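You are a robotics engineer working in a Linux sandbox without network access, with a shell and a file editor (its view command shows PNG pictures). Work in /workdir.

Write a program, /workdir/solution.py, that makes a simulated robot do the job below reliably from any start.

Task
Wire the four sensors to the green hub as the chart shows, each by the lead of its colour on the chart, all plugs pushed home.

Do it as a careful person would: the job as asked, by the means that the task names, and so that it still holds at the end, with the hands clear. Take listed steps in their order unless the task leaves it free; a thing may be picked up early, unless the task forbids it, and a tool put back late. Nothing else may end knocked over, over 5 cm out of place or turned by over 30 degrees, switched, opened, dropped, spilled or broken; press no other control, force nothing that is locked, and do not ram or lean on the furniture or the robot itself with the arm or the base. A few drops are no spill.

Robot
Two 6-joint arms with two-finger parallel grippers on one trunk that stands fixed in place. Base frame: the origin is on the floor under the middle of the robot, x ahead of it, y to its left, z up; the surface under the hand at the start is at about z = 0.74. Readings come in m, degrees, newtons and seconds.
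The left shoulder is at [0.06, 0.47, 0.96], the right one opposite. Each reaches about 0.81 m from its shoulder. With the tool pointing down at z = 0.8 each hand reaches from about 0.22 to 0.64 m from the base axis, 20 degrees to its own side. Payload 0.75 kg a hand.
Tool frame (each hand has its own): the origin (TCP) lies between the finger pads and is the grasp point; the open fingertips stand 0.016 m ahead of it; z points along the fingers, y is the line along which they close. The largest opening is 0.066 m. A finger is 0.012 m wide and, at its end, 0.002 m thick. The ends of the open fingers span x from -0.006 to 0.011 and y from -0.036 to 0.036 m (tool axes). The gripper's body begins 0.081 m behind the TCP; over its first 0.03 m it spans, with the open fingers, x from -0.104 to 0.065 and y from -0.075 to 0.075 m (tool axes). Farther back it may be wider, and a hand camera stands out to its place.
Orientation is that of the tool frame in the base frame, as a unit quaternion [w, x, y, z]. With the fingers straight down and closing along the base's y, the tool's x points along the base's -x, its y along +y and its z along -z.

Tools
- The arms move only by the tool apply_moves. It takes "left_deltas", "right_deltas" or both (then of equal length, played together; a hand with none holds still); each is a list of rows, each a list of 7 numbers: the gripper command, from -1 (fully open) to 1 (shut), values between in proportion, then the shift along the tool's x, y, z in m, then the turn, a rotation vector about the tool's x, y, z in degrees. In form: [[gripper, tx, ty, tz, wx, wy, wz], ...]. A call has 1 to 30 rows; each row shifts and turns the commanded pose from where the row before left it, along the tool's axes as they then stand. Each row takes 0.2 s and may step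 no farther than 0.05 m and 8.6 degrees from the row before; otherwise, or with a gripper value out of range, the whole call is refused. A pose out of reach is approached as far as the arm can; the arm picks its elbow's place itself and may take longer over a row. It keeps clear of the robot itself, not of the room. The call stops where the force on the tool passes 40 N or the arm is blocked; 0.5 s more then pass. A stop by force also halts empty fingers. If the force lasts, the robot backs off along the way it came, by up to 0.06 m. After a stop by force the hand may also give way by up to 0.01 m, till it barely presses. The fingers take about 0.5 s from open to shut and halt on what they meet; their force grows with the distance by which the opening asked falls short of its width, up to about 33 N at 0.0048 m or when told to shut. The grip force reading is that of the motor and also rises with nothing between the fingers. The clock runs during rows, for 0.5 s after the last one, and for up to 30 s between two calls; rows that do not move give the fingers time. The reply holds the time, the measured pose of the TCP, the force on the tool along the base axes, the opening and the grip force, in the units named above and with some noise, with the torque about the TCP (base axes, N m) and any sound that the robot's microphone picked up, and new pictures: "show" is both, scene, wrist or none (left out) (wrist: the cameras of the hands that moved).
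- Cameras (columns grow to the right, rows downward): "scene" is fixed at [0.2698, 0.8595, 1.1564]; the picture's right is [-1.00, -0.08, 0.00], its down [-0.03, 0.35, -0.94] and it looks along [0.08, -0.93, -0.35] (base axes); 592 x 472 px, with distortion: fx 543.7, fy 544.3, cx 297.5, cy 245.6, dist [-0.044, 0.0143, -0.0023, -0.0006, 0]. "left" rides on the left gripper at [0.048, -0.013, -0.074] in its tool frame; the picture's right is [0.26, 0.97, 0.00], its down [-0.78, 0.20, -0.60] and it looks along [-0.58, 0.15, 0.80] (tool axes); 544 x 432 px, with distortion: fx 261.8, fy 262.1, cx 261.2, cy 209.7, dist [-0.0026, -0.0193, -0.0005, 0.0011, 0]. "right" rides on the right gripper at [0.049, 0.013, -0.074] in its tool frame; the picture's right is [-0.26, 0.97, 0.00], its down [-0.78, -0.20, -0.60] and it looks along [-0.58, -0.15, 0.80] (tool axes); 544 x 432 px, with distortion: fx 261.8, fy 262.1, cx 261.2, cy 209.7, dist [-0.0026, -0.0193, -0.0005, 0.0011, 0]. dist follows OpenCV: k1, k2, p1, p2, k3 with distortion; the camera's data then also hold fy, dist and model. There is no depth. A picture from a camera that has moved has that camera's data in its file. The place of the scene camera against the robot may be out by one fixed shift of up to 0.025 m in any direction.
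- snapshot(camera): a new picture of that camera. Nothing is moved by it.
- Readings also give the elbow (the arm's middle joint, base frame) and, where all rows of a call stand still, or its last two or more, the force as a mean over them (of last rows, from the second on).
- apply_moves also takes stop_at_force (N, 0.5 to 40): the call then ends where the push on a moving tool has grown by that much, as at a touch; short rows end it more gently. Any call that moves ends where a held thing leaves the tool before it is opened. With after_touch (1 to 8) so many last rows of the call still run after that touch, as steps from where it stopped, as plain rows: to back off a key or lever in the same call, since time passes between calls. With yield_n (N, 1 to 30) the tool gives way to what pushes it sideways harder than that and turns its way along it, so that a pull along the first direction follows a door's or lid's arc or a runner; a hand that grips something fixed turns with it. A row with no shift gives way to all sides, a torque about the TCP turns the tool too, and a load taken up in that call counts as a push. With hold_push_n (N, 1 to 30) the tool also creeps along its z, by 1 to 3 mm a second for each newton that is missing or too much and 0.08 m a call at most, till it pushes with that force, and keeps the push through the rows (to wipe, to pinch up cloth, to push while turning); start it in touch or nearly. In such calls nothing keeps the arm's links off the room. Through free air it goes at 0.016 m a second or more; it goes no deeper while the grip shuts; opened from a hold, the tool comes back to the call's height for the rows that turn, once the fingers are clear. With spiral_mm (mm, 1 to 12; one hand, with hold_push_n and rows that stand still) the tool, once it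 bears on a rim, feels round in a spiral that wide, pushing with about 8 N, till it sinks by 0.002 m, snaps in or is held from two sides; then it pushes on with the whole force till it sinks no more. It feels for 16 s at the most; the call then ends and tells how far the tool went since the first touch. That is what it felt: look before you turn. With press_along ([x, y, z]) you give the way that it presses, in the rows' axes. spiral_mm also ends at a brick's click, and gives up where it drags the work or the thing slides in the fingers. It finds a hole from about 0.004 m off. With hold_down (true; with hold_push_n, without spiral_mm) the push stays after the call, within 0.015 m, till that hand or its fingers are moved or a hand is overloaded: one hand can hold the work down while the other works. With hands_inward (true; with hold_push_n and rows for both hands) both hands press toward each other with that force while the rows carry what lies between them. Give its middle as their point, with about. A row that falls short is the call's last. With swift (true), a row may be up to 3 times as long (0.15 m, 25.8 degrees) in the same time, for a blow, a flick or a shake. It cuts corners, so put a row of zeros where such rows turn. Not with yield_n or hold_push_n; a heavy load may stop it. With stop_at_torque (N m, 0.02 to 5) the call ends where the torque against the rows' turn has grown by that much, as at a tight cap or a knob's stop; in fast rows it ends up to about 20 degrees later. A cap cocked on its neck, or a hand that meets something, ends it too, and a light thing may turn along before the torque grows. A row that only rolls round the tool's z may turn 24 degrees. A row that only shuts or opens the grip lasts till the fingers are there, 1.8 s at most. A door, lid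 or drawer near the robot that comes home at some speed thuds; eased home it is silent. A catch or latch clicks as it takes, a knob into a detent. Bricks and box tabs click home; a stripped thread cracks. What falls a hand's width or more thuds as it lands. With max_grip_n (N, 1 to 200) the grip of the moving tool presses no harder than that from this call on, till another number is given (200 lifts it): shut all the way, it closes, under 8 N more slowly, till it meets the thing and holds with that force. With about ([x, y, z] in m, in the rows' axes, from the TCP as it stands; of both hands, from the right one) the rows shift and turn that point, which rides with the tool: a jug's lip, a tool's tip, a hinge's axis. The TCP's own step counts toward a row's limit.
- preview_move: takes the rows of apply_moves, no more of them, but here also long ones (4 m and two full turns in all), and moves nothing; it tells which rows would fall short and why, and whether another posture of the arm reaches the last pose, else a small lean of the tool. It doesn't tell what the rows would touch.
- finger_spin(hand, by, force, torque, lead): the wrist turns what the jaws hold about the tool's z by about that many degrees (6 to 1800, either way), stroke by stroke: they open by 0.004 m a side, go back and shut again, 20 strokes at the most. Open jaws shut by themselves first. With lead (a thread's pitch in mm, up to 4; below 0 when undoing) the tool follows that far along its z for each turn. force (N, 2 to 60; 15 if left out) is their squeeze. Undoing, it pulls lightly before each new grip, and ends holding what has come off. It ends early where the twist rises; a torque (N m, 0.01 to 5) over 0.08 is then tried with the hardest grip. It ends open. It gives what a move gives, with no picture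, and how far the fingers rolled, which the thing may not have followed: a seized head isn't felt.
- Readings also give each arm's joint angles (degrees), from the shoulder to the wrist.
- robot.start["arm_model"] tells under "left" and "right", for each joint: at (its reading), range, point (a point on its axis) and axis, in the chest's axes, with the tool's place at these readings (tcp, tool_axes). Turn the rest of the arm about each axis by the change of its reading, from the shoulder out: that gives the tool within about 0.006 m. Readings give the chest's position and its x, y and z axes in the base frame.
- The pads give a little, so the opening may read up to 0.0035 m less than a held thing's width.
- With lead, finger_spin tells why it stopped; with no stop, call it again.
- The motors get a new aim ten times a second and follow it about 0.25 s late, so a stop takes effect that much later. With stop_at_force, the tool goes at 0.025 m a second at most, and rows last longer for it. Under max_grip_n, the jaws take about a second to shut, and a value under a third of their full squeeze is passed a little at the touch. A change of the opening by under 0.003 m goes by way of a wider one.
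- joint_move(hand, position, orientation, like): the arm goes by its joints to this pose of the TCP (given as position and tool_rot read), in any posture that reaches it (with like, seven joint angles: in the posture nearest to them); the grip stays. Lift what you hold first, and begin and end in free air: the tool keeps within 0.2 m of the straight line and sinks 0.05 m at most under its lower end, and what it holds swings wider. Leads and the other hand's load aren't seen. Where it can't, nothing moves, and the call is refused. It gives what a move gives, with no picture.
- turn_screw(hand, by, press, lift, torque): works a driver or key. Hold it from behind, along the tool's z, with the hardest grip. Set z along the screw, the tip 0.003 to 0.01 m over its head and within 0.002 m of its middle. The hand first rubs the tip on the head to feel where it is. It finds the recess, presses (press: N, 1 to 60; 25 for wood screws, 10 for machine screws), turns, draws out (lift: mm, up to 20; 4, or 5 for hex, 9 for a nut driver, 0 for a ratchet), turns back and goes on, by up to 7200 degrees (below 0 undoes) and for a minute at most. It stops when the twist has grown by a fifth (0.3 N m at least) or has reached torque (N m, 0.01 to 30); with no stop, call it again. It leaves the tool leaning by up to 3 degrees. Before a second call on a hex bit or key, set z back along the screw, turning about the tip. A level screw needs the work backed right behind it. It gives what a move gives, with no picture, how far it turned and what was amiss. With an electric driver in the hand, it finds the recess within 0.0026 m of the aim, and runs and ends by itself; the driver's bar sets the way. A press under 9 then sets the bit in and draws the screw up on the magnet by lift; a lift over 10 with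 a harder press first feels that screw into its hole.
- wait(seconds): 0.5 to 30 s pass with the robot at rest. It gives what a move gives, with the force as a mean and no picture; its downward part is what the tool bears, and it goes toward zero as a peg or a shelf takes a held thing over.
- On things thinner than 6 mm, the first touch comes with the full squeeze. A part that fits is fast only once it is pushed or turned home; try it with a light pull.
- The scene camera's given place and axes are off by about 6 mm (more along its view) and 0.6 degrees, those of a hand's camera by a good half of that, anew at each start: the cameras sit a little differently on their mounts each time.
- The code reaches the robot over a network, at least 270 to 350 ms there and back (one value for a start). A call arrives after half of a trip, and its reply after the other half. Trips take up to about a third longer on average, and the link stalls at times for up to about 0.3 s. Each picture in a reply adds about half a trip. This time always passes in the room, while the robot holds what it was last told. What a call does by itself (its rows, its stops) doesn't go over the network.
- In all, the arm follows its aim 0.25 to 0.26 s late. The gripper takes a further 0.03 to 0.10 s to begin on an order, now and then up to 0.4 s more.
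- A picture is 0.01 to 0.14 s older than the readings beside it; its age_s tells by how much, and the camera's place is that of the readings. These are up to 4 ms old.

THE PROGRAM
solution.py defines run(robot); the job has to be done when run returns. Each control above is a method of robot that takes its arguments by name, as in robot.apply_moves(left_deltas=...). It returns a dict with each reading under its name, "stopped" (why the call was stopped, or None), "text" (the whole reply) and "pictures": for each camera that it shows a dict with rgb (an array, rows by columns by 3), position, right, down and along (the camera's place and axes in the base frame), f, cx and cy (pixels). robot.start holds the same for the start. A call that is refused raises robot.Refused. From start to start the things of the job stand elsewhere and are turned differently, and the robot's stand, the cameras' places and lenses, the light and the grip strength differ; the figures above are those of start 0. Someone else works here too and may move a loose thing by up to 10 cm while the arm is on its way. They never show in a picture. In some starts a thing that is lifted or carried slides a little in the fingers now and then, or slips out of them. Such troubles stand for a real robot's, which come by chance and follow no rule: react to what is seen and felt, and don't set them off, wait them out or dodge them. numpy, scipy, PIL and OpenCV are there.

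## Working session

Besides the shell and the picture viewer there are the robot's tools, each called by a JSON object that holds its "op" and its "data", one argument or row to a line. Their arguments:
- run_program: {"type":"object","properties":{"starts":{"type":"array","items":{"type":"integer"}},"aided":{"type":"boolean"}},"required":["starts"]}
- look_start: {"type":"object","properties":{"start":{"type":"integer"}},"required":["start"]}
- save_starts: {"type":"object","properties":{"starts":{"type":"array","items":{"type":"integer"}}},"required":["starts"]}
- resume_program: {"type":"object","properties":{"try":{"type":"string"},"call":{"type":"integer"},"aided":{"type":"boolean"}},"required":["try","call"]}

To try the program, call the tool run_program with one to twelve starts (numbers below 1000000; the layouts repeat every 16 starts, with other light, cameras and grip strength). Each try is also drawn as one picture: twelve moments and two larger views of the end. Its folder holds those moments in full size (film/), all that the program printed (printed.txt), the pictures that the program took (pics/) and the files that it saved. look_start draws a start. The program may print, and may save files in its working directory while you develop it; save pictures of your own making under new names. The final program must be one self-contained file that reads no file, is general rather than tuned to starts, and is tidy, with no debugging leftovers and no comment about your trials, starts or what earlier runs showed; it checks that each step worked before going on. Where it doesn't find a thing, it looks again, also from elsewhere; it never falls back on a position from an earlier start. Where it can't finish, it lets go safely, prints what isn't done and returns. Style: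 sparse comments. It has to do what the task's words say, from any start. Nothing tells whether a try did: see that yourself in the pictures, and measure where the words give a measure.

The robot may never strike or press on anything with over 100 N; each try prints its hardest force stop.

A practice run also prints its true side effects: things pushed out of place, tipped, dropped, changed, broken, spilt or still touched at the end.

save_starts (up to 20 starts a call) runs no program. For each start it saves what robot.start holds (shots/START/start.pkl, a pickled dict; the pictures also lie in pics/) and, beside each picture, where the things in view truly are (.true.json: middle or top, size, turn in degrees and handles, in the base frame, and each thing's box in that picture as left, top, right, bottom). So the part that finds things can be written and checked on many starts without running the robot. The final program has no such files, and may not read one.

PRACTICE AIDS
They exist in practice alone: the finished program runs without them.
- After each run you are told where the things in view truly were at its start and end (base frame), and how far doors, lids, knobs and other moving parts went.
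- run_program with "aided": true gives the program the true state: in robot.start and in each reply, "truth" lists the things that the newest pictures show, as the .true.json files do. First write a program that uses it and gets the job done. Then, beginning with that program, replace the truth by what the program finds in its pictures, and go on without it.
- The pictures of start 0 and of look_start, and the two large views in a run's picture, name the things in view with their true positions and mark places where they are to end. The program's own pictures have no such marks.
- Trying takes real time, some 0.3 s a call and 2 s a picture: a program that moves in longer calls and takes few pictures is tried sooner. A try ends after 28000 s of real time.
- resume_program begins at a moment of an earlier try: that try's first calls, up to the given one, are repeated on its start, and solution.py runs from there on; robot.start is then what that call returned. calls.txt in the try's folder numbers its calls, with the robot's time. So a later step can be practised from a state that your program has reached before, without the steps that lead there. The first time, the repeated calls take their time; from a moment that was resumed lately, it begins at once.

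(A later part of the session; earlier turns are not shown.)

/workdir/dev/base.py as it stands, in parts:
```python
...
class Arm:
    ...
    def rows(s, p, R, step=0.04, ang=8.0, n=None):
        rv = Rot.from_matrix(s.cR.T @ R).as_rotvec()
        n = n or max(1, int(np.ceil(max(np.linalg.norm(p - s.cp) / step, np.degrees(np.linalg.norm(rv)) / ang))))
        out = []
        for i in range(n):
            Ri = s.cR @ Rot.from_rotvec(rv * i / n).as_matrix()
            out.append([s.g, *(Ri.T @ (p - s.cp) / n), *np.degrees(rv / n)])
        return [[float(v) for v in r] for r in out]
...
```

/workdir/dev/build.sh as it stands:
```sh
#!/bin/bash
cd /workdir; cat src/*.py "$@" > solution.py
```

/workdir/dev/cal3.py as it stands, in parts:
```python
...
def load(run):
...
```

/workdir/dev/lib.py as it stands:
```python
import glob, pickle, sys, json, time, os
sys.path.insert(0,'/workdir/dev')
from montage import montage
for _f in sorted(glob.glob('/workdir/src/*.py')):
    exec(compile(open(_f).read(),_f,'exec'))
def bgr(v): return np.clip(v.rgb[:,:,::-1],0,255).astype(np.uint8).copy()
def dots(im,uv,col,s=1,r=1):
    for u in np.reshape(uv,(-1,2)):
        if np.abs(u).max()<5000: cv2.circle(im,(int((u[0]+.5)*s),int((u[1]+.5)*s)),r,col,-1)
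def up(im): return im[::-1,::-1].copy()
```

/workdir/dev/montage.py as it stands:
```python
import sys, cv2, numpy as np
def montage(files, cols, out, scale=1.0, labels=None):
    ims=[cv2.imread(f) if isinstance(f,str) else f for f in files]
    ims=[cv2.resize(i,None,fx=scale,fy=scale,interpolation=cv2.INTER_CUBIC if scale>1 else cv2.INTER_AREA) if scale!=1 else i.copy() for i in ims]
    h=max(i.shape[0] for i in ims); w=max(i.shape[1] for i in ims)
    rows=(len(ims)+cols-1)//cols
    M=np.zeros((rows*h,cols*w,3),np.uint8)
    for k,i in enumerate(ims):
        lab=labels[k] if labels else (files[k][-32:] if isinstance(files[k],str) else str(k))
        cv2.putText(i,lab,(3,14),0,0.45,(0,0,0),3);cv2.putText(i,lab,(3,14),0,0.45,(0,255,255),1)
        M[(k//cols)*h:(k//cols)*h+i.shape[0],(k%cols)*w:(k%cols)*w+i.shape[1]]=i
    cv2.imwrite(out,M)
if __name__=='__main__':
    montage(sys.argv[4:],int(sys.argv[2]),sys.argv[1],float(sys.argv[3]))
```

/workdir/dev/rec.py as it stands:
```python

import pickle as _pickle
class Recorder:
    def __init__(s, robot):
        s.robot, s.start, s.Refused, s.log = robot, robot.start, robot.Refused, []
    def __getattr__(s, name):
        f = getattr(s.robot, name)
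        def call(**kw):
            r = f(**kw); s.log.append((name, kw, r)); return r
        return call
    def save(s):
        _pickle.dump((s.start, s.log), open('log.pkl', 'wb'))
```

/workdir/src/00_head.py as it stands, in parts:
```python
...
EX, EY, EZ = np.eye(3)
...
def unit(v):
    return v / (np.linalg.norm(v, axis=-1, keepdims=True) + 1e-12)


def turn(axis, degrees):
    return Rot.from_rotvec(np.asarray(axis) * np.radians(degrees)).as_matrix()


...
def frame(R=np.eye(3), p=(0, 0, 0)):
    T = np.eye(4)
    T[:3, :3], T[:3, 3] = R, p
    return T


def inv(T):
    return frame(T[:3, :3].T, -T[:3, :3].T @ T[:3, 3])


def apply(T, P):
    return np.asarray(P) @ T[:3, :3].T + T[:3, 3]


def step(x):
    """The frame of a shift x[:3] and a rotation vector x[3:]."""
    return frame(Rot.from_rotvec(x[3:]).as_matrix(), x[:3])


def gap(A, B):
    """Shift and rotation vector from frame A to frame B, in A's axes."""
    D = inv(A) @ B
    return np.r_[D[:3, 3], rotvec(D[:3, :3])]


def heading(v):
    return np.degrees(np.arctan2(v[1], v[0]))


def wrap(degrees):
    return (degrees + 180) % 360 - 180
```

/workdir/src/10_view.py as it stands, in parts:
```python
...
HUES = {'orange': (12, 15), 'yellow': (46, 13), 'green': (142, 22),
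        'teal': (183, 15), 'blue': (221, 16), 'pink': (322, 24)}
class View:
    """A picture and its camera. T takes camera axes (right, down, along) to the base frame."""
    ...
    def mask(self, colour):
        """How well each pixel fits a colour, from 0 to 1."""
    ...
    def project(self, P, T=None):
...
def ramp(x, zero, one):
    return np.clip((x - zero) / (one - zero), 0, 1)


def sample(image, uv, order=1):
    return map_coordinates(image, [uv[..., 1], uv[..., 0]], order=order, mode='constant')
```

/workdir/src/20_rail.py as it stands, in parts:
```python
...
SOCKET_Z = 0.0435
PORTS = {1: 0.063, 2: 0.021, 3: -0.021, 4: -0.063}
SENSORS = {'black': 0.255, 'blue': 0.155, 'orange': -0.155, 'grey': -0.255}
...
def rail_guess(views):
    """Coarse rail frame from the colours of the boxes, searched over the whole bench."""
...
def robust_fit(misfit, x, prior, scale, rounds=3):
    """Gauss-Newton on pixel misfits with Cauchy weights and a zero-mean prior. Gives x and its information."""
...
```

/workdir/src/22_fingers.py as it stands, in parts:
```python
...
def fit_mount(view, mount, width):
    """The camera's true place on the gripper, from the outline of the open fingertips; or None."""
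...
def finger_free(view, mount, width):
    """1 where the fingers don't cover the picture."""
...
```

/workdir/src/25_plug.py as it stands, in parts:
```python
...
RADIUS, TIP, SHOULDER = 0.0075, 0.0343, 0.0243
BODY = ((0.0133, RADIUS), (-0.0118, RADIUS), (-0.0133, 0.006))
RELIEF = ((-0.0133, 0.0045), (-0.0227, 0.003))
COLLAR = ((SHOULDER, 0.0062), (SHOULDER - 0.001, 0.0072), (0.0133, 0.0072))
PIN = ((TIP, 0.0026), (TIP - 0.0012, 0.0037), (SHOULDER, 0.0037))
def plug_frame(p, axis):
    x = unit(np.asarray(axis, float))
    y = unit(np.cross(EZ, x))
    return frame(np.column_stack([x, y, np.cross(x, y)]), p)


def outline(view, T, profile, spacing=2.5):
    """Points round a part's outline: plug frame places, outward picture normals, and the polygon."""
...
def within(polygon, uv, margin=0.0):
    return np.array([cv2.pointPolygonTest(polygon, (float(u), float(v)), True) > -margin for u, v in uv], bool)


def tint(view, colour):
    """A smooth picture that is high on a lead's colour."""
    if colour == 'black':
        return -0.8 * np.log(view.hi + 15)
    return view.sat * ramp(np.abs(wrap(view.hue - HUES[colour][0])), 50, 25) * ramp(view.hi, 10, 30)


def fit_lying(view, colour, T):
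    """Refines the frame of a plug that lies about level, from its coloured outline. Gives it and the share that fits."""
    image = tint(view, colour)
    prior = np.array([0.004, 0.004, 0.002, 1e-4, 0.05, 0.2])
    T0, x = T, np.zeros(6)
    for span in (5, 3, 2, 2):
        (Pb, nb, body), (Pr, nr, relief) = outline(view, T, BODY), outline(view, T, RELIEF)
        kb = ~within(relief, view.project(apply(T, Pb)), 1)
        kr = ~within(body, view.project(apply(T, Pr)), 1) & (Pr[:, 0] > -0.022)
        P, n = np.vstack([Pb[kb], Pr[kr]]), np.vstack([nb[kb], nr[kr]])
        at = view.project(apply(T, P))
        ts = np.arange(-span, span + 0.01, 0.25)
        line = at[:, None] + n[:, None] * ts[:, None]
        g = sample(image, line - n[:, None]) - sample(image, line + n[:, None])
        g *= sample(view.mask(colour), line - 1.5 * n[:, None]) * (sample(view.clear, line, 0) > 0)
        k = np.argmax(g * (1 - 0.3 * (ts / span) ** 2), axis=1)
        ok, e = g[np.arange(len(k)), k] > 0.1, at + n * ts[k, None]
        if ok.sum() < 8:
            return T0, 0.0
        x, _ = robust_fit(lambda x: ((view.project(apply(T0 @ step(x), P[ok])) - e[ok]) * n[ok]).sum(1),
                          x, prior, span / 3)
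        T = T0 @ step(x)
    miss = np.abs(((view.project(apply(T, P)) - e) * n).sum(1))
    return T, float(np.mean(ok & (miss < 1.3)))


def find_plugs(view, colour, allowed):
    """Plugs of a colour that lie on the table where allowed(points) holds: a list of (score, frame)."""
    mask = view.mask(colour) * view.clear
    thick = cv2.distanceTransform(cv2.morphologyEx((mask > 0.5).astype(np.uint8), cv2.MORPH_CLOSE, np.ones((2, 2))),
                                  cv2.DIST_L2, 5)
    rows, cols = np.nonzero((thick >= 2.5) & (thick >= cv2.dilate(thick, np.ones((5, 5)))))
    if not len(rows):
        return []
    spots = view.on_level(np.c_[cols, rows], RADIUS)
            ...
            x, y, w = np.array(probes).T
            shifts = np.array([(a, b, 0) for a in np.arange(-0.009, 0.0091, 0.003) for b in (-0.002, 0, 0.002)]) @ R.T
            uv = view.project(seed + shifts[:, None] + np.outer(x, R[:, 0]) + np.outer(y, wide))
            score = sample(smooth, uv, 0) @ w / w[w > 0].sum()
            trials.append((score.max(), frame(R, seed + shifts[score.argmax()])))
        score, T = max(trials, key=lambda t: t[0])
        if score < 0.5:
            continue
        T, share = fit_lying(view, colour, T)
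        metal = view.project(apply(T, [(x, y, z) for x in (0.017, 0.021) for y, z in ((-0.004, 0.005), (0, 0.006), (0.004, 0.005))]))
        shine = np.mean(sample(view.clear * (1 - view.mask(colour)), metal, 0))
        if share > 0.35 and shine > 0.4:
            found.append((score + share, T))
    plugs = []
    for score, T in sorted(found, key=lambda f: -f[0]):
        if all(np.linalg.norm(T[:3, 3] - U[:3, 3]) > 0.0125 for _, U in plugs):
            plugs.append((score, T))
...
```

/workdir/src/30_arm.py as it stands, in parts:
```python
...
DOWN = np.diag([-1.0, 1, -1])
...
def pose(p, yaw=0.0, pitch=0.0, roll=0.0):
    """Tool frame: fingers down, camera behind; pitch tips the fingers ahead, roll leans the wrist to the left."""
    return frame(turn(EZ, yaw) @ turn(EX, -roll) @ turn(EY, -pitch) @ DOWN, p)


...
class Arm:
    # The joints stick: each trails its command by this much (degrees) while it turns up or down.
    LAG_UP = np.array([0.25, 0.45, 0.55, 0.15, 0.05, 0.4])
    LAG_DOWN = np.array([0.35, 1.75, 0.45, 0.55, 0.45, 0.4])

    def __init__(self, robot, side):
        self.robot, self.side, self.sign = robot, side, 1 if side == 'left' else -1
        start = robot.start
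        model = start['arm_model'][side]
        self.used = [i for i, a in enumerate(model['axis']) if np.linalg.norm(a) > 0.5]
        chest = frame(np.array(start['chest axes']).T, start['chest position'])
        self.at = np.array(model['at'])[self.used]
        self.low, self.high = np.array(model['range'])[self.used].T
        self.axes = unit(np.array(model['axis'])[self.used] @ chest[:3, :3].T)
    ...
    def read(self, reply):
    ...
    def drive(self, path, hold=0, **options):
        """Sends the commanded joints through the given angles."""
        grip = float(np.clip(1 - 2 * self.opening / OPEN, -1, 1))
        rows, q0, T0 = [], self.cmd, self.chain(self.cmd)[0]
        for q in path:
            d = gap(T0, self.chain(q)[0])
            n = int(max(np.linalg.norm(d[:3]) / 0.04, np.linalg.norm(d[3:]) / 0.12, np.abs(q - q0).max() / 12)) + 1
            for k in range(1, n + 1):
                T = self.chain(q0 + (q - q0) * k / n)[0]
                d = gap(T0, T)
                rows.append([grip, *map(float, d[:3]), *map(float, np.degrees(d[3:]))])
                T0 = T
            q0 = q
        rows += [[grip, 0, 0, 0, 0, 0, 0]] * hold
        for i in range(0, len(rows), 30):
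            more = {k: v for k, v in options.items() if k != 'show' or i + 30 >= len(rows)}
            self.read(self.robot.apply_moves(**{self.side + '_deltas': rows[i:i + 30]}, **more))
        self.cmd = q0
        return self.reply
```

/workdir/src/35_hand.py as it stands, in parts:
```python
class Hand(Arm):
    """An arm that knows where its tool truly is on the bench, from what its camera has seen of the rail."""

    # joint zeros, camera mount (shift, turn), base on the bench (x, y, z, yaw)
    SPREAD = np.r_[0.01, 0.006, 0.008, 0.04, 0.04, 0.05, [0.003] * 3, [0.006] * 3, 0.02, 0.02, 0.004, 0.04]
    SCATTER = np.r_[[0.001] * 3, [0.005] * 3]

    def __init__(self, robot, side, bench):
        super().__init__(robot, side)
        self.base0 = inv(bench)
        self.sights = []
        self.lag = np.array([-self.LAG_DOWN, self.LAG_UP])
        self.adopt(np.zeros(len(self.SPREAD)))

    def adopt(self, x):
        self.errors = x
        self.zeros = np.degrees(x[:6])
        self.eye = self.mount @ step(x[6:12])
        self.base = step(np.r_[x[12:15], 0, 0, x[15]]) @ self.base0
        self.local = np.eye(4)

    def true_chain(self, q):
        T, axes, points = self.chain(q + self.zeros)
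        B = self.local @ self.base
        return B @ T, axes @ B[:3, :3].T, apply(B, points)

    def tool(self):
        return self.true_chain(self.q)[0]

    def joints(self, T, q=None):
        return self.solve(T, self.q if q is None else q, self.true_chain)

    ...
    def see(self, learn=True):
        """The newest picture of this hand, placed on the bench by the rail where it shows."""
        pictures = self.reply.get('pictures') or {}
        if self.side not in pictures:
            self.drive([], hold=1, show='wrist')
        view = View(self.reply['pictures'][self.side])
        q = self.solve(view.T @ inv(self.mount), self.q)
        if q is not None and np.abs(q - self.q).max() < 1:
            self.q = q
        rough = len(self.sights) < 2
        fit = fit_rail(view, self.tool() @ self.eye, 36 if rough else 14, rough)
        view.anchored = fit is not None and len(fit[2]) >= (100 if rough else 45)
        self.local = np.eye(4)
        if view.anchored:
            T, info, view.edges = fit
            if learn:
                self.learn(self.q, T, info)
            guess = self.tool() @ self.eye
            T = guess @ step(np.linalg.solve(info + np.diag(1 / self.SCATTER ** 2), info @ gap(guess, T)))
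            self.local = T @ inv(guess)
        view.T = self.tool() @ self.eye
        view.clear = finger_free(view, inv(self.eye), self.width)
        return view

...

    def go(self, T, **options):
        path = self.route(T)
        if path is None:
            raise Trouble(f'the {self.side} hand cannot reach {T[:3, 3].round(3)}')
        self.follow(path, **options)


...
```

View /workdir/out/a.png

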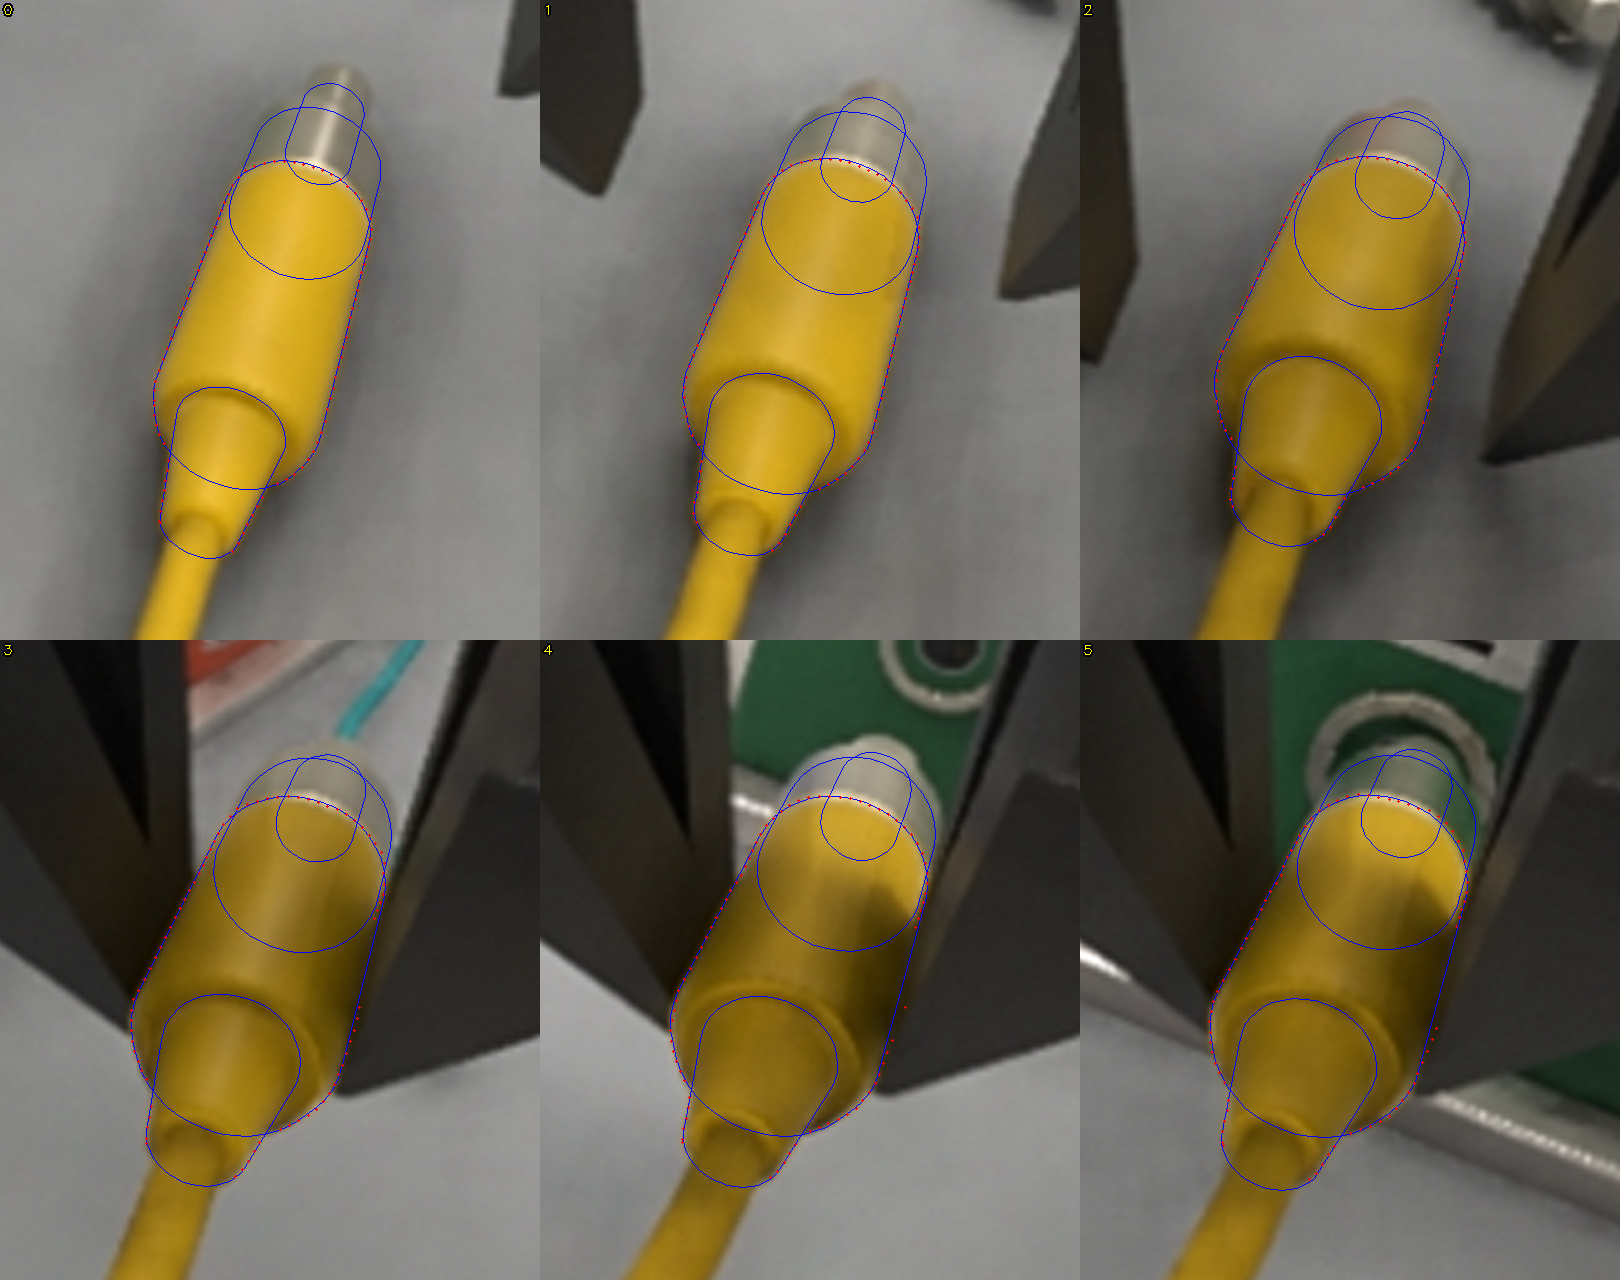

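```bash
cd /workdir && cat > /tmp/a.py <<'E'
exec(open('/workdir/dev/lib.py').read())
np.set_printoptions(precision=2,suppress=True,linewidth=150)
class Rb: pass
st=pickle.load(open('shots/0/start.pkl','rb')); r=Rb(); r.start=st
a=Arm(r,'left'); M=fit_mount(View(st['pictures']['left']),a.mount,a.width)
vs = pickle.load(open('runs/006_start0/views.pkl','rb'))
def tint2(view,colour):
    return np.sqrt((view.hi-view.lo)*ramp(np.abs(wrap(view.hue-HUES[colour][0])),40,20)+10)/10
def edges(view,T,prof,span,col):
    image=tint2(view,col); BODY,RELIEF=prof
    (Pb, nb, body), (Pr, nr, relief) = outline(view, T, BODY,1.5), outline(view, T, RELIEF,1.5)
    kb = ~within(relief, view.project(apply(T, Pb)), 1)
    cab=outline(view,T,((-.0227,.0022),(-.04,.003)))[2]
    kr = ~within(body, view.project(apply(T, Pr)), 1) & ~within(cab, view.project(apply(T, Pr)), 1)
    P, n = np.vstack([Pb[kb], Pr[kr]]), np.vstack([nb[kb], nr[kr]])
    at = view.project(apply(T, P)); ts = np.arange(-span, span + 0.01, 0.25)
    line = at[:, None] + n[:, None] * ts[:, None]
    g = sample(image, line - n[:, None]) - sample(image, line + n[:, None])
    w=np.maximum(g-.75*g.max(1,keepdims=True),0)+1e-9
    e=at+n*(w@ts/w.sum(1))[:,None]; ok=(g.max(1)>.15)&(sample(view.clear,e)>.99)
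    return P[ok],n[ok],e[ok]
def prof(p): return (((p[0],p[7]),(p[0]-.001,p[6]),(p[1],p[6]),(-.0133,p[2])),((-.0133,p[3]),(p[4],p[5])))
def sd(view,T,pf,e):
    polys=[outline(view,T,q)[2] for q in pf]
    return np.array([max(cv2.pointPolygonTest(q,(float(u),float(v)),True) for q in polys) for u,v in e])
p=np.array([.0133,-.0118,.0065,.0048,-.0227,.0032,.0075,.0072])
items=[]
for i in (0,1,2,3,4,5,8):
    d=vs[i]; v=View(d['pic']); v.T=d['T']; v.clear=finger_free(v,M,d['width'])
    for col in ('yellow','pink','teal'):
        for s,T in find_plugs(v,col,lambda P:(P[:,0]<-.02)&(P[:,0]>-.35)):
            dist=np.linalg.norm(T[:3,3]-v.T[:3,3])
            if s>1.9 and dist<.2 and i!=8 or (i==8 and s>1.9 and dist<.17 and T[0,3]<-.11):
                items.append([v,col,plug_frame([T[0,3],T[1,3],RADIUS],[T[0,0],T[1,0],0]),i]); print(i,col,dist,T[:3,3]*1e3)
pr=np.array([.004,.004,.0003,1e-5,.002,.1])
for it,span in enumerate((3,2,2)):
    E=[edges(v,T,prof(p),span,c) for v,c,T,_ in items]
    def f(z):
        r=[sd(v,T@step(z[9+6*k:15+6*k]),prof(p+z[:8]),e[2]+z[8]*1000*e[1])/.3 for k,((v,c,T,_),e) in enumerate(zip(items,E))]
        return np.r_[np.concatenate(r),z[:8]/.002,z[8]/.0005,z[9:]/np.tile(pr,len(items))]
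    sc=np.r_[[.001]*9,np.tile(pr,len(items))]
    z=(least_squares(lambda y:f((y-1)*sc),np.ones(len(sc)),diff_step=.02,loss='cauchy',max_nfev=6).x-1)*sc
    p=p+z[:8]; print(p*1e3,z[8]*1e3)
    for k,t in enumerate(items):
        T=t[2]@step(z[9+6*k:15+6*k]); t[2]=plug_frame([T[0,3],T[1,3],RADIUS],[T[0,0],T[1,0],0])
ims=[]
for (v,c,T,i),e in zip(items,E):
    dist=np.linalg.norm(T[:3,3]-v.T[:3,3]); S=int(min(9,dist*50))
    im=cv2.resize(np.asarray(vs[i]['pic']['rgb'])[:,:,::-1],None,fx=S,fy=S,interpolation=cv2.INTER_CUBIC)
    for q in prof(p)+(COLLAR,PIN): cv2.polylines(im,[((outline(v,T,q)[2]+.5)*S).astype(np.int32)],True,(255,0,0),1)
    im=cv2.copyMakeBorder(im,300,300,300,300,0)
    c=(v.project(apply(T,[.006,0,0]))*S).astype(int)+300; ims.append(up(im[c[1]-260:c[1]+260,c[0]-260:c[0]+260]))
    print(i,dist.round(3),np.median(sd(v,T,prof(p),e[2])).round(2),np.median(np.abs(sd(v,T,prof(p),e[2]))).round(2))
montage(ims[-9:],3,'out/a.png')
E
time python3 /tmp/a.py
```

```text
1 yellow 0.1595465840069692 [-93.5   35.53   9.8 ]
3 yellow 0.18157199895607273 [-139.69   23.16    9.03]
4 yellow 0.13641154275786865 [-138.56   24.96    9.2 ]
4 yellow 0.13284264340132806 [-93.    36.04   9.  ]
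5 yellow 0.11449577862665317 [-92.7   35.42   8.39]
5 yellow 0.11775208837003076 [-138.24   25.64    9.39]
8 yellow 0.14838122381025812 [-138.67   23.71    8.79]
[ 13.45 -11.53   6.33   4.91 -22.73   3.06   7.64   7.45] -0.07233610510383826
[ 13.39 -11.44   6.31   4.97 -22.69   3.07   7.66   7.48] -0.03630144890727217
[ 13.29 -11.36   6.33   5.01 -22.67   3.08   7.68   7.49] -0.05573678996476894
1 0.162 -0.04 0.08
3 0.183 -0.08 0.1
4 0.139 0.08 0.46
4 0.135 -0.13 0.15
5 0.116 -0.17 0.21
5 0.121 0.04 0.13
8 0.15 -0.03 0.08
real	0m4.771s
user	0m5.679s
sys	0m0.252s
```

View /workdir/out/a.png

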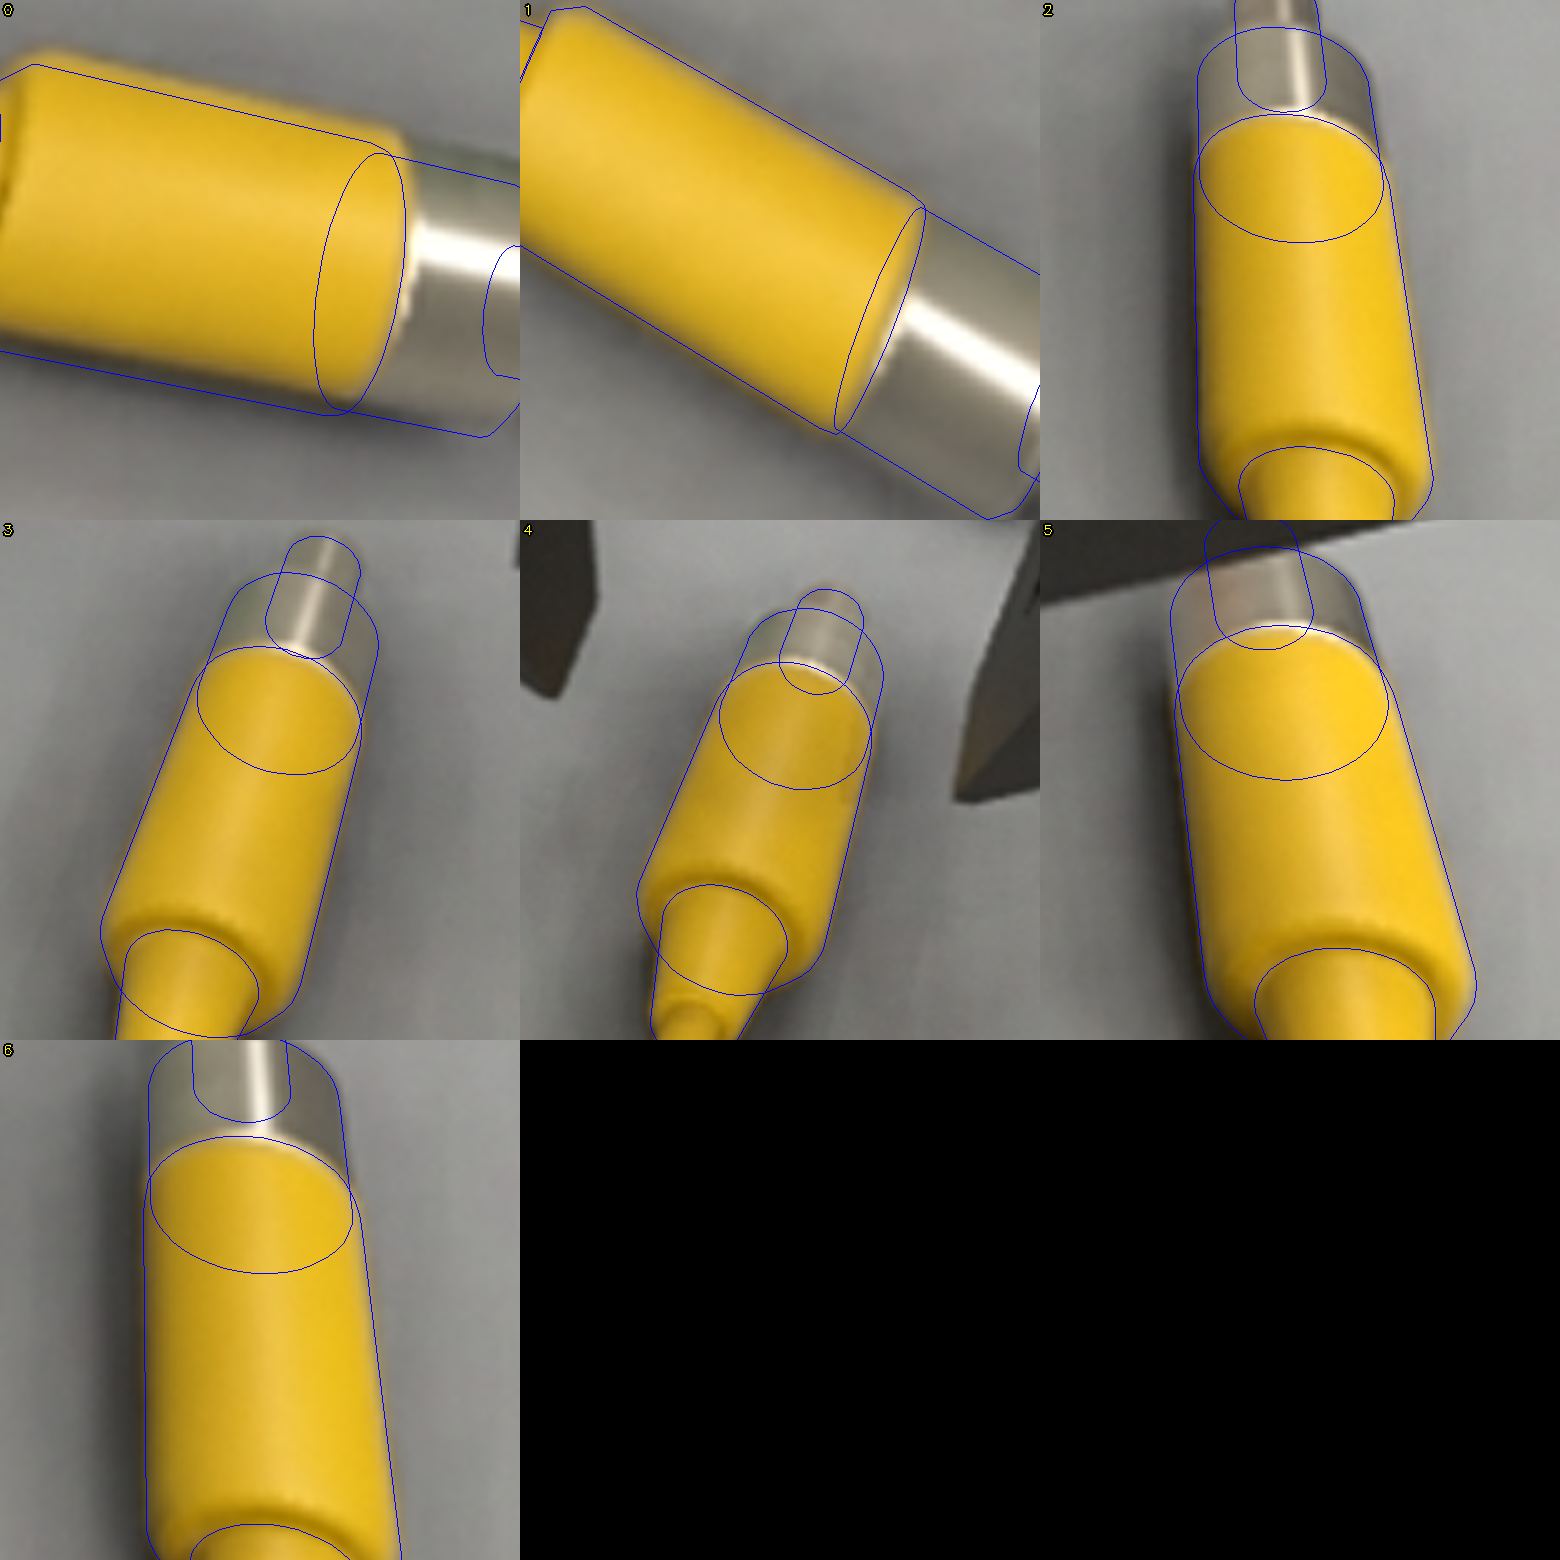

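```bash
cd /workdir && python3 - <<'E'
s=open('src/25_plug.py').read()
s=s.replace("BODY = ((0.0133, RADIUS), (-0.0118, RADIUS), (-0.0133, 0.006))\nRELIEF = ((-0.0133, 0.0045), (-0.0227, 0.003))",
"BODY = ((0.0131, 0.0073), (0.0121, 0.0076), (-0.0114, 0.0076), (-0.0133, 0.0063))\nRELIEF = ((-0.0133, 0.005), (-0.0227, 0.0031))")
a=s.index('def tint'); b=s.index('def find_plugs')
s=s[:a]+'''def tint(view, colour):
    """A smooth picture that is high on a lead's colour."""
    if colour == 'black':
        return -0.8 * np.log(view.hi + 15)
    return np.sqrt((view.hi - view.lo) * ramp(np.abs(wrap(view.hue - HUES[colour][0])), 40, 20) + 10) / 10


def fit_plug(view, colour, T0, spread, clear=None, spans=(5, 3, 2, 2)):
    """Refines a plug's frame from its coloured outline. Gives it and the share of the outline that fits."""
    image, T, x = tint(view, colour), T0, np.zeros(6)
    for span in spans:
        (Pb, nb, body), (Pr, nr, relief) = outline(view, T, BODY), outline(view, T, RELIEF)
        kb = ~within(relief, view.project(apply(T, Pb)), 1)
        kr = ~within(body, view.project(apply(T, Pr)), 1) & (Pr[:, 0] > -0.022)
        P, n = np.vstack([Pb[kb], Pr[kr]]), np.vstack([nb[kb], nr[kr]])
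        at = view.project(apply(T, P))
        ts = np.arange(-span, span + 0.01, 0.25)
        line = at[:, None] + n[:, None] * ts[:, None]
        g = sample(image, line - n[:, None]) - sample(image, line + n[:, None])
        g *= ramp(sample(view.mask(colour), line - 2.5 * n[:, None]), 0, 0.4)
        if clear is not None:
            g *= sample(clear, line, 0)
        k = np.argmax(g * (1 - 0.3 * (ts / span) ** 2), axis=1)
        peak = g[np.arange(len(k)), k]
        w = np.maximum(g - 0.75 * peak[:, None], 0) * (np.abs(ts - ts[k, None]) < 1.6) + 1e-9
        ok, e = peak > 0.1, at + n * (w @ ts / w.sum(1))[:, None]
        if ok.sum() < 8:
            return T0, 0.0
        x, _ = robust_fit(lambda x: ((view.project(apply(T0 @ step(x), P[ok])) - e[ok]) * n[ok]).sum(1),
                          x, np.asarray(spread), span / 3)
        T = T0 @ step(x)
    miss = np.abs(((view.project(apply(T, P)) - e) * n).sum(1))
    return T, float(np.mean(ok & (miss < 1.3)))


'''+s[b:]
s=s.replace("T, share = fit_lying(view, colour, T)","T, share = fit_plug(view, colour, T, (0.004, 0.004, 0.001, 1e-4, 0.03, 0.2), view.clear)")
open('src/25_plug.py','w').write(s)

s=open('src/30_arm.py').read()
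s=s.replace("""            self.read(self.robot.apply_moves(**{self.side + '_deltas': rows[i:i + 30]}, **more))
        self.cmd = q0
        return self.reply
""","""            self.read(self.robot.apply_moves(**{self.side + '_deltas': rows[i:i + 30]}, **more))
            if self.reply['stopped'] or 'out of reach' in self.reply['text']:
                self.cmd = self.q.copy()
                return False
        self.cmd = q0
        return True
""")
s=s.replace("""    LAG_DOWN = np.array([0.35, 1.75, 0.45, 0.55, 0.45, 0.4])
""","""    LAG_DOWN = np.array([0.35, 1.75, 0.45, 0.55, 0.45, 0.4])
    STIFFNESS = np.array([43, 150, 180, 10.4, 37, 10.4])
""")
open('src/30_arm.py','w').write(s)

s=open('src/35_hand.py').read()
s=s.replace("[0.003] * 3, [0.006] * 3, 0.02","[0.0007] * 3, [0.004] * 3, 0.02")
s=s.replace("""        self.adopt(np.zeros(len(self.SPREAD)))
""","""        self.lens = fit_mount(View(robot.start['pictures'][side]), self.mount, self.width)
        self.adopt(np.zeros(len(self.SPREAD)))
""")
s=s.replace("self.eye = self.mount @ step(x[6:12])","self.eye = self.lens @ step(x[6:12])")
s=s.replace("finger_free(view, inv(self.eye), self.width)","finger_free(view, self.lens, self.width)")
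s=s.replace("""    def go(self, T, **options):""","""    def press(self, T, force, point, **options):
        \"\"\"Commands the pose T and, beyond it, as much as the soft joints need to exert force at point.\"\"\"
        q = self.joints(T)
        _, axes, points = self.true_chain(q)
        torque = np.cross(axes, point - points) @ force
        way = self.joints(frame(p=0.01 * unit(force)) @ T, q) - q
        lead = np.where(way > 0, self.lag[1], self.lag[0]) * ramp(np.abs(way), 0, 0.3)
        goal = q + lead + np.degrees(torque / self.STIFFNESS)
        return self.drive([self.cmd + (goal - self.cmd) * k / 4 for k in range(1, 5)], **options)

    def go(self, T, **options):""")
open('src/35_hand.py','w').write(s)
E
cat > /tmp/main.py <<'E'
np.set_printoptions(precision=1, suppress=True, linewidth=170)
def run(robot):
    robot = Recorder(robot); views = []
    try: main(robot, views)
    finally:
        robot.save(); _pickle.dump(views, open('views.pkl', 'wb'))
def main(robot, views):
    G = rail_guess([View(p) for p in robot.start['pictures'].values()])
    L, R = Hand(robot, 'left', G), Hand(robot, 'right', G)
    def rep(h, T, tag):
        e = gap(T, h.tool()); print(tag, 'err', (h.tool()[:3,3]-T[:3,3])*1e3, np.degrees(e[3:]), 'F', h.force, 'w', h.width, 'cmd-q', h.cmd-h.q, h.reply['stopped'] or '', [l for l in h.reply['text'].split('\n') if 'sound' in l or 'hear' in l or 'click' in l])
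    def look(h, tag, learn=True):
        v = h.see(learn); views.append(dict(tag=tag, pic=h.reply['pictures'][h.side], T=v.T, eye=h.eye, lens=h.lens, width=h.width, truth=h.reply.get('truth'), q=h.q, side=h.side))
        print('   see', len(views)-1, v.anchored and len(v.edges), gap(v.T, inv(h.local)@v.T)[:3]*1e3); return v
    R.go(inv(G) @ pose([0.3, -0.33, 1.0]))
    for h, col, y, roll, pitch in ((L, 'yellow', PORTS[1], 10, 22), (R, 'black', SENSORS['grey'], 0, 15)):
        sg = h.sign
        for p, a in (([-.12,.08,.18],(0,25,0)), ([-.09,.06,.10],(0,25,20)), ([-.11,.14,.10],(-65,20,0)), ([-.15,.06,.11],(30,5,0)) if sg > 0 else ([-.16,.16,.13],(0,0,0))):
            T = pose([p[0], sg*p[1]-(0.05 if sg < 0 else 0), p[2]], sg*a[0], a[1], sg*a[2]); h.go(T, show='wrist'); v = look(h, 'survey')
        ok = lambda P: (P[:,0] > -.35) & (P[:,0] < -.01)
        plugs = find_plugs(v, col, ok)
        print([(round(s,2), T[:3,3]*1e3) for s, T in plugs])
        plug = max([f for f in plugs if f[0] > 1.4], key=lambda f: f[1][0,3])[1]
        h.opening = 0.03
        def grip_pose(plug, up):
            return pose([plug[0,3], plug[1,3], 0.001 + up], heading(plug[:,0]), pitch) @ frame(p=[-0.0093, 0, -0.016]) @ frame(p=DOWN @ turn(EY, pitch) @ [-0.004, 0, 0])
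        for up_ in (0.05, 0.022):
            T = grip_pose(plug, up_); h.go(T, show='wrist'); rep(h, T, 'hover'); v = look(h, 'hover')
            plugs = find_plugs(v, col, ok); print([(round(s,2), T[:3,3]*1e3) for s, T in plugs])
            plug = min(plugs, key=lambda f: np.linalg.norm(f[1][:3,3]-plug[:3,3]))[1]
        T = grip_pose(plug, 0.010); h.go(T); rep(h, T, 'low')
        T = grip_pose(plug, 0); h.go(T, free=False); rep(h, T, 'down')
        h.opening = 0.0; h.drive([], hold=5); rep(h, T, 'shut')
        held = inv(h.tool()) @ plug_frame([plug[0,3], plug[1,3], RADIUS], [plug[0,0], plug[1,0], 0])
        tilt = np.degrees(np.arctan2(held[2,0], -held[0,0]))
        held = frame(turn(EY, tilt) @ DOWN, held[:3,3] * [1,0,1]); print('held', held[:3,3]*1e3, tilt)
        T = grip_pose(plug, 0.05); h.go(T, show='wrist'); rep(h, T, 'up'); v = look(h, 'up')
        def refit(v):
            P, share = fit_plug(v, col, h.tool() @ held, (0.002, 0.0005, 0.001, 1e-4, 0.015, 0.008))
            print('   held', (gap(held, inv(h.tool()) @ P) * np.r_[[1e3]*3, [57.3]*3]), round(share, 2), 'tip', (apply(P, [TIP,0,0]) - [0,y,SOCKET_Z])*1e3, np.degrees(P[1:3,0]))
            return inv(h.tool()) @ P
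        now = refit(v)
        at = lambda x: frame(turn(EX, -roll), [x-TIP, y, SOCKET_Z]) @ inv(now)
        for x in (-0.06, -0.035, -0.02, -0.010):
            T = at(x); h.go(T, show='wrist'); rep(h, T, 'front'); now = refit(look(h, 'front'))
        T = at(-0.002); h.go(T, show='wrist'); rep(h, T, 'near'); refit(look(h, 'near'))
        def tr(): print('   truth', [(t['centre'], t['tilt']) for t in h.reply['truth'] if t['name'] == col+' plug'])
        tr()
        T = at(0.010)
        for F in (0.01, 3, 6, 10, 15, 20):
            h.press(T, F*EX, np.array([0, y, SOCKET_Z]), hold=2, show='wrist'); rep(h, T, f'push {F}'); refit(look(h, 'push', False)); tr()
        for F in (0.01, -3):
            h.press(T, F*EX, np.array([0, y, SOCKET_Z]), hold=2, show='wrist'); rep(h, T, f'push {F}'); refit(look(h, 'push', False)); tr()
        h.drive([h.q], hold=1); rep(h, T, 'relax')
        h.opening = 0.026; h.drive([], hold=3); rep(h, T, 'open')
        T = frame(p=[-0.015, 0, 0.035]) @ h.tool(); h.go(T, show='both'); rep(h, T, 'off'); look(h, 'off'); tr()
        h.go(pose([-.15, sg*.3, .2], 0, 10), show='both')
E
dev/build.sh dev/rec.py /tmp/main.py
```

```text
(no output)
```

{"op": "run_program", "data": {
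  "starts": [0],
  "aided": true
}}

```text
start 0: the program ran to its end; ended at 131 s after 55 calls; force stops 4, the hardest at 44 N; side effects: none; picture: runs/007_start0/film.png
truly, at the start (base frame, m): pink lead middle [0.291, 0.34, 0.743]; pink plug middle [0.3, 0.204, 0.748], turned -167.0 degrees; pink plug middle [0.346, 0.216, 0.748], turned 26.0 degrees; teal lead middle [0.475, -0.114, 0.743]; teal plug middle [0.409, -0.006, 0.748], turned -143.0 degrees; teal plug middle [0.447, 0.023, 0.748], turned 38.0 degrees; yellow lead middle [0.375, 0.243, 0.743]; yellow plug middle [0.384, 0.107, 0.748], turned 16.0 degrees; yellow plug middle [0.43, 0.118, 0.748], turned 15.0 degrees; black lead middle [0.263, -0.176, 0.742]; black plug middle [0.305, -0.046, 0.747], turned -28.0 degrees; black plug middle [0.347, -0.069, 0.747], turned -28.0 degrees; trial cell middle [0.399, -0.454, 0.756], turned -90.0 degrees; wiring chart middle [0.748, -0.023, 0.873], turned -96.0 degrees
truly, at the end (base frame, m): pink lead middle [0.291, 0.34, 0.743]; pink plug middle [0.3, 0.204, 0.748], turned -167.0 degrees; pink plug middle [0.346, 0.216, 0.748], turned -169.0 degrees; teal lead middle [0.475, -0.114, 0.743]; teal plug middle [0.409, -0.006, 0.748], turned -143.0 degrees; teal plug middle [0.447, 0.023, 0.748], turned 38.0 degrees; yellow lead middle [0.386, 0.244, 0.743]; yellow plug middle [0.384, 0.106, 0.748], turned 21.0 degrees; yellow plug middle [0.482, 0.134, 0.748], turned -143.0 degrees; black lead middle [0.318, -0.147, 0.744]; black plug middle [0.362, 0.008, 0.748], turned -19.0 degrees; black plug middle [0.474, -0.16, 0.75], turned 140.0 degrees; trial cell middle [0.399, -0.454, 0.756], turned -90.0 degrees; sliding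 gripper head middle [0.555, -0.468, 0.828], slid to 0.0 (shut 0.0, open 0.149); trial cell middle [0.399, -0.496, 0.756], turned -90.0 degrees; round lot divider middle [0.399, -0.538, 0.756], turned -90.0 degrees
truly, parts that move: sliding gripper head slides from 0 (shut) to 149 (open) mm: 0 at the start, 0 to 0 on the way, 0 at the end; brown mailer right inner wall turns from 90 (shut) to 0 (open) degrees: -0 at the start, -0 to -0 on the way, -0 at the end; brown mailer right wall top turns from 90 (shut) to 0 (open) degrees: -0 at the start, -0 to -0 on the way, -0 at the end
159, 0.782], 92)]
push 6 err [-8.2  5.1 -4.3] [ 0.3  1.1 -1.3] F [-1.4 -0.9 -1.2] w 0.0135 cmd-q [0. 0. 0. 0. 0. 0.] stopped in row 5 (right hand): the force on the tool passed its limit at 40 N (the readings are from after the stop); the commanded pose is now the measured one []
   see 35 False [0. 0. 0.]
   held [-1.8  0.1 -1.6  0.  -0.5 -0.5] 0.91 tip [ 0.4  5.5 -4.5] [ 1.2 -1. ]
   truth [([0.337, -0.011, 0.748], 90), ([0.493, -0.159, 0.781], 93)]
push 10 err [-5.6  3.4 -4. ] [ 1.4 -0.5 -3. ] F [-29.6  11.7   4.1] w 0.0138 cmd-q [-5.2 -1.  -0.9 -4.2 -2.6  0.3]  []
   see 36 False [0. 0. 0.]
   held [-3.3 -0.  -2.2  0.  -0.3 -0.4] 0.88 tip [ 2.   4.2 -4.2] [2.6 0.4]
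   truth [([0.337, -0.011, 0.748], 90), ([0.494, -0.16, 0.781], 93)]
push 15 err [12.4 -1.8  0.6] [ 1.8 -4.6 -5.1] F [-34.6   9.7  -5. ] w 0.0138 cmd-q [-6.5 -1.3 -1.3 -2.8 -1.   0.1]  []
   see 37 False [0. 0. 0.]
   held [-0.3 -0.2 -0.1  0.  -0.1 -0.1] 0.25 tip [23.6 -0.1  4.7] [5.  4.2]
   truth [([0.34, -0.006, 0.748], 90), ([0.499, -0.167, 0.786], 81)]
push 20 err [12.6 -0.9  0.5] [ 1.6 -4.7 -4.5] F [6.9 6.9 2.6] w 0.0137 cmd-q [0. 0. 0. 0. 0. 0.] stopped in row 3 (right hand): the force on the tool passed its limit at 40 N (the readings are from after the stop); the commanded pose is now the measured one []
   see 38 False [0. 0. 0.]
   held [-0.5 -0.2 -0.2  0.  -0.  -0. ] 0.3 tip [23.6  0.9  4.6] [4.4 4.3]
   truth [([0.344, -0.003, 0.748], 90), ([0.499, -0.167, 0.786], 81)]
push 0.01 err [ 0.1 -1.1 -3.5] [ 0.4 -0.3 -0.5] F [ 8.2  6.9 -2.5] w 0.0137 cmd-q [ 0.  -0.4  0.   0.3  0.3  0. ]  []
   see 39 False [0. 0. 0.]
   held [-2.4 -0.1 -1.2  0.   0.1  0.1] 0.29 tip [ 8.5 -0.6 -2.7] [ 1.  -0.1]
   truth [([0.348, 0.001, 0.748], 90), ([0.486, -0.166, 0.783], 80)]
push -3 err [-14.8   6.6  -2.9] [ 0.1  1.2 -0.4] F [14.4 11.7 -6.5] w 0.0137 cmd-q [ 0.2 -1.2 -0.3  0.5  0.3  0. ]  []
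   see 40 46 [-0.8 -0.9 -0.3]
   held [-3.  -0.1 -0.8  0.  -0.   0. ] 0.4 tip [-6.5  7.6 -2. ] [ 0.5 -1.5]
   truth [([0.361, 0.009, 0.748], 90), ([0.471, -0.158, 0.784], 79)]
relax err [-14.7   6.8  -4.3] [-0.4  1.1 -0. ] F [ 8.3  8.7 -0.8] w 0.0137 cmd-q [ 0.1 -0.  -0.4 -0.   0.6  0.1]  []
open err [-16.    5.   -4.6] [ 0.1  1.6 -0.1] F [ 0.7  1.4 -0.9] w 0.0253 cmd-q [ 0.1 -0.1 -0.3 -0.  -0.2  0.2]  []
off err [-3.3 -1.4  2.3] [ 0.2 -0.5  0.1] F [ 7.5  6.5 -6.4] w 0.0253 cmd-q [ 0.1 -0.9 -0.5  0.2  0.4 -0.1]  []
   see 41 91 [-0.5 -0.   0.3]
   truth [([0.362, 0.008, 0.748], 90), ([0.474, -0.16, 0.75], 83)]
```

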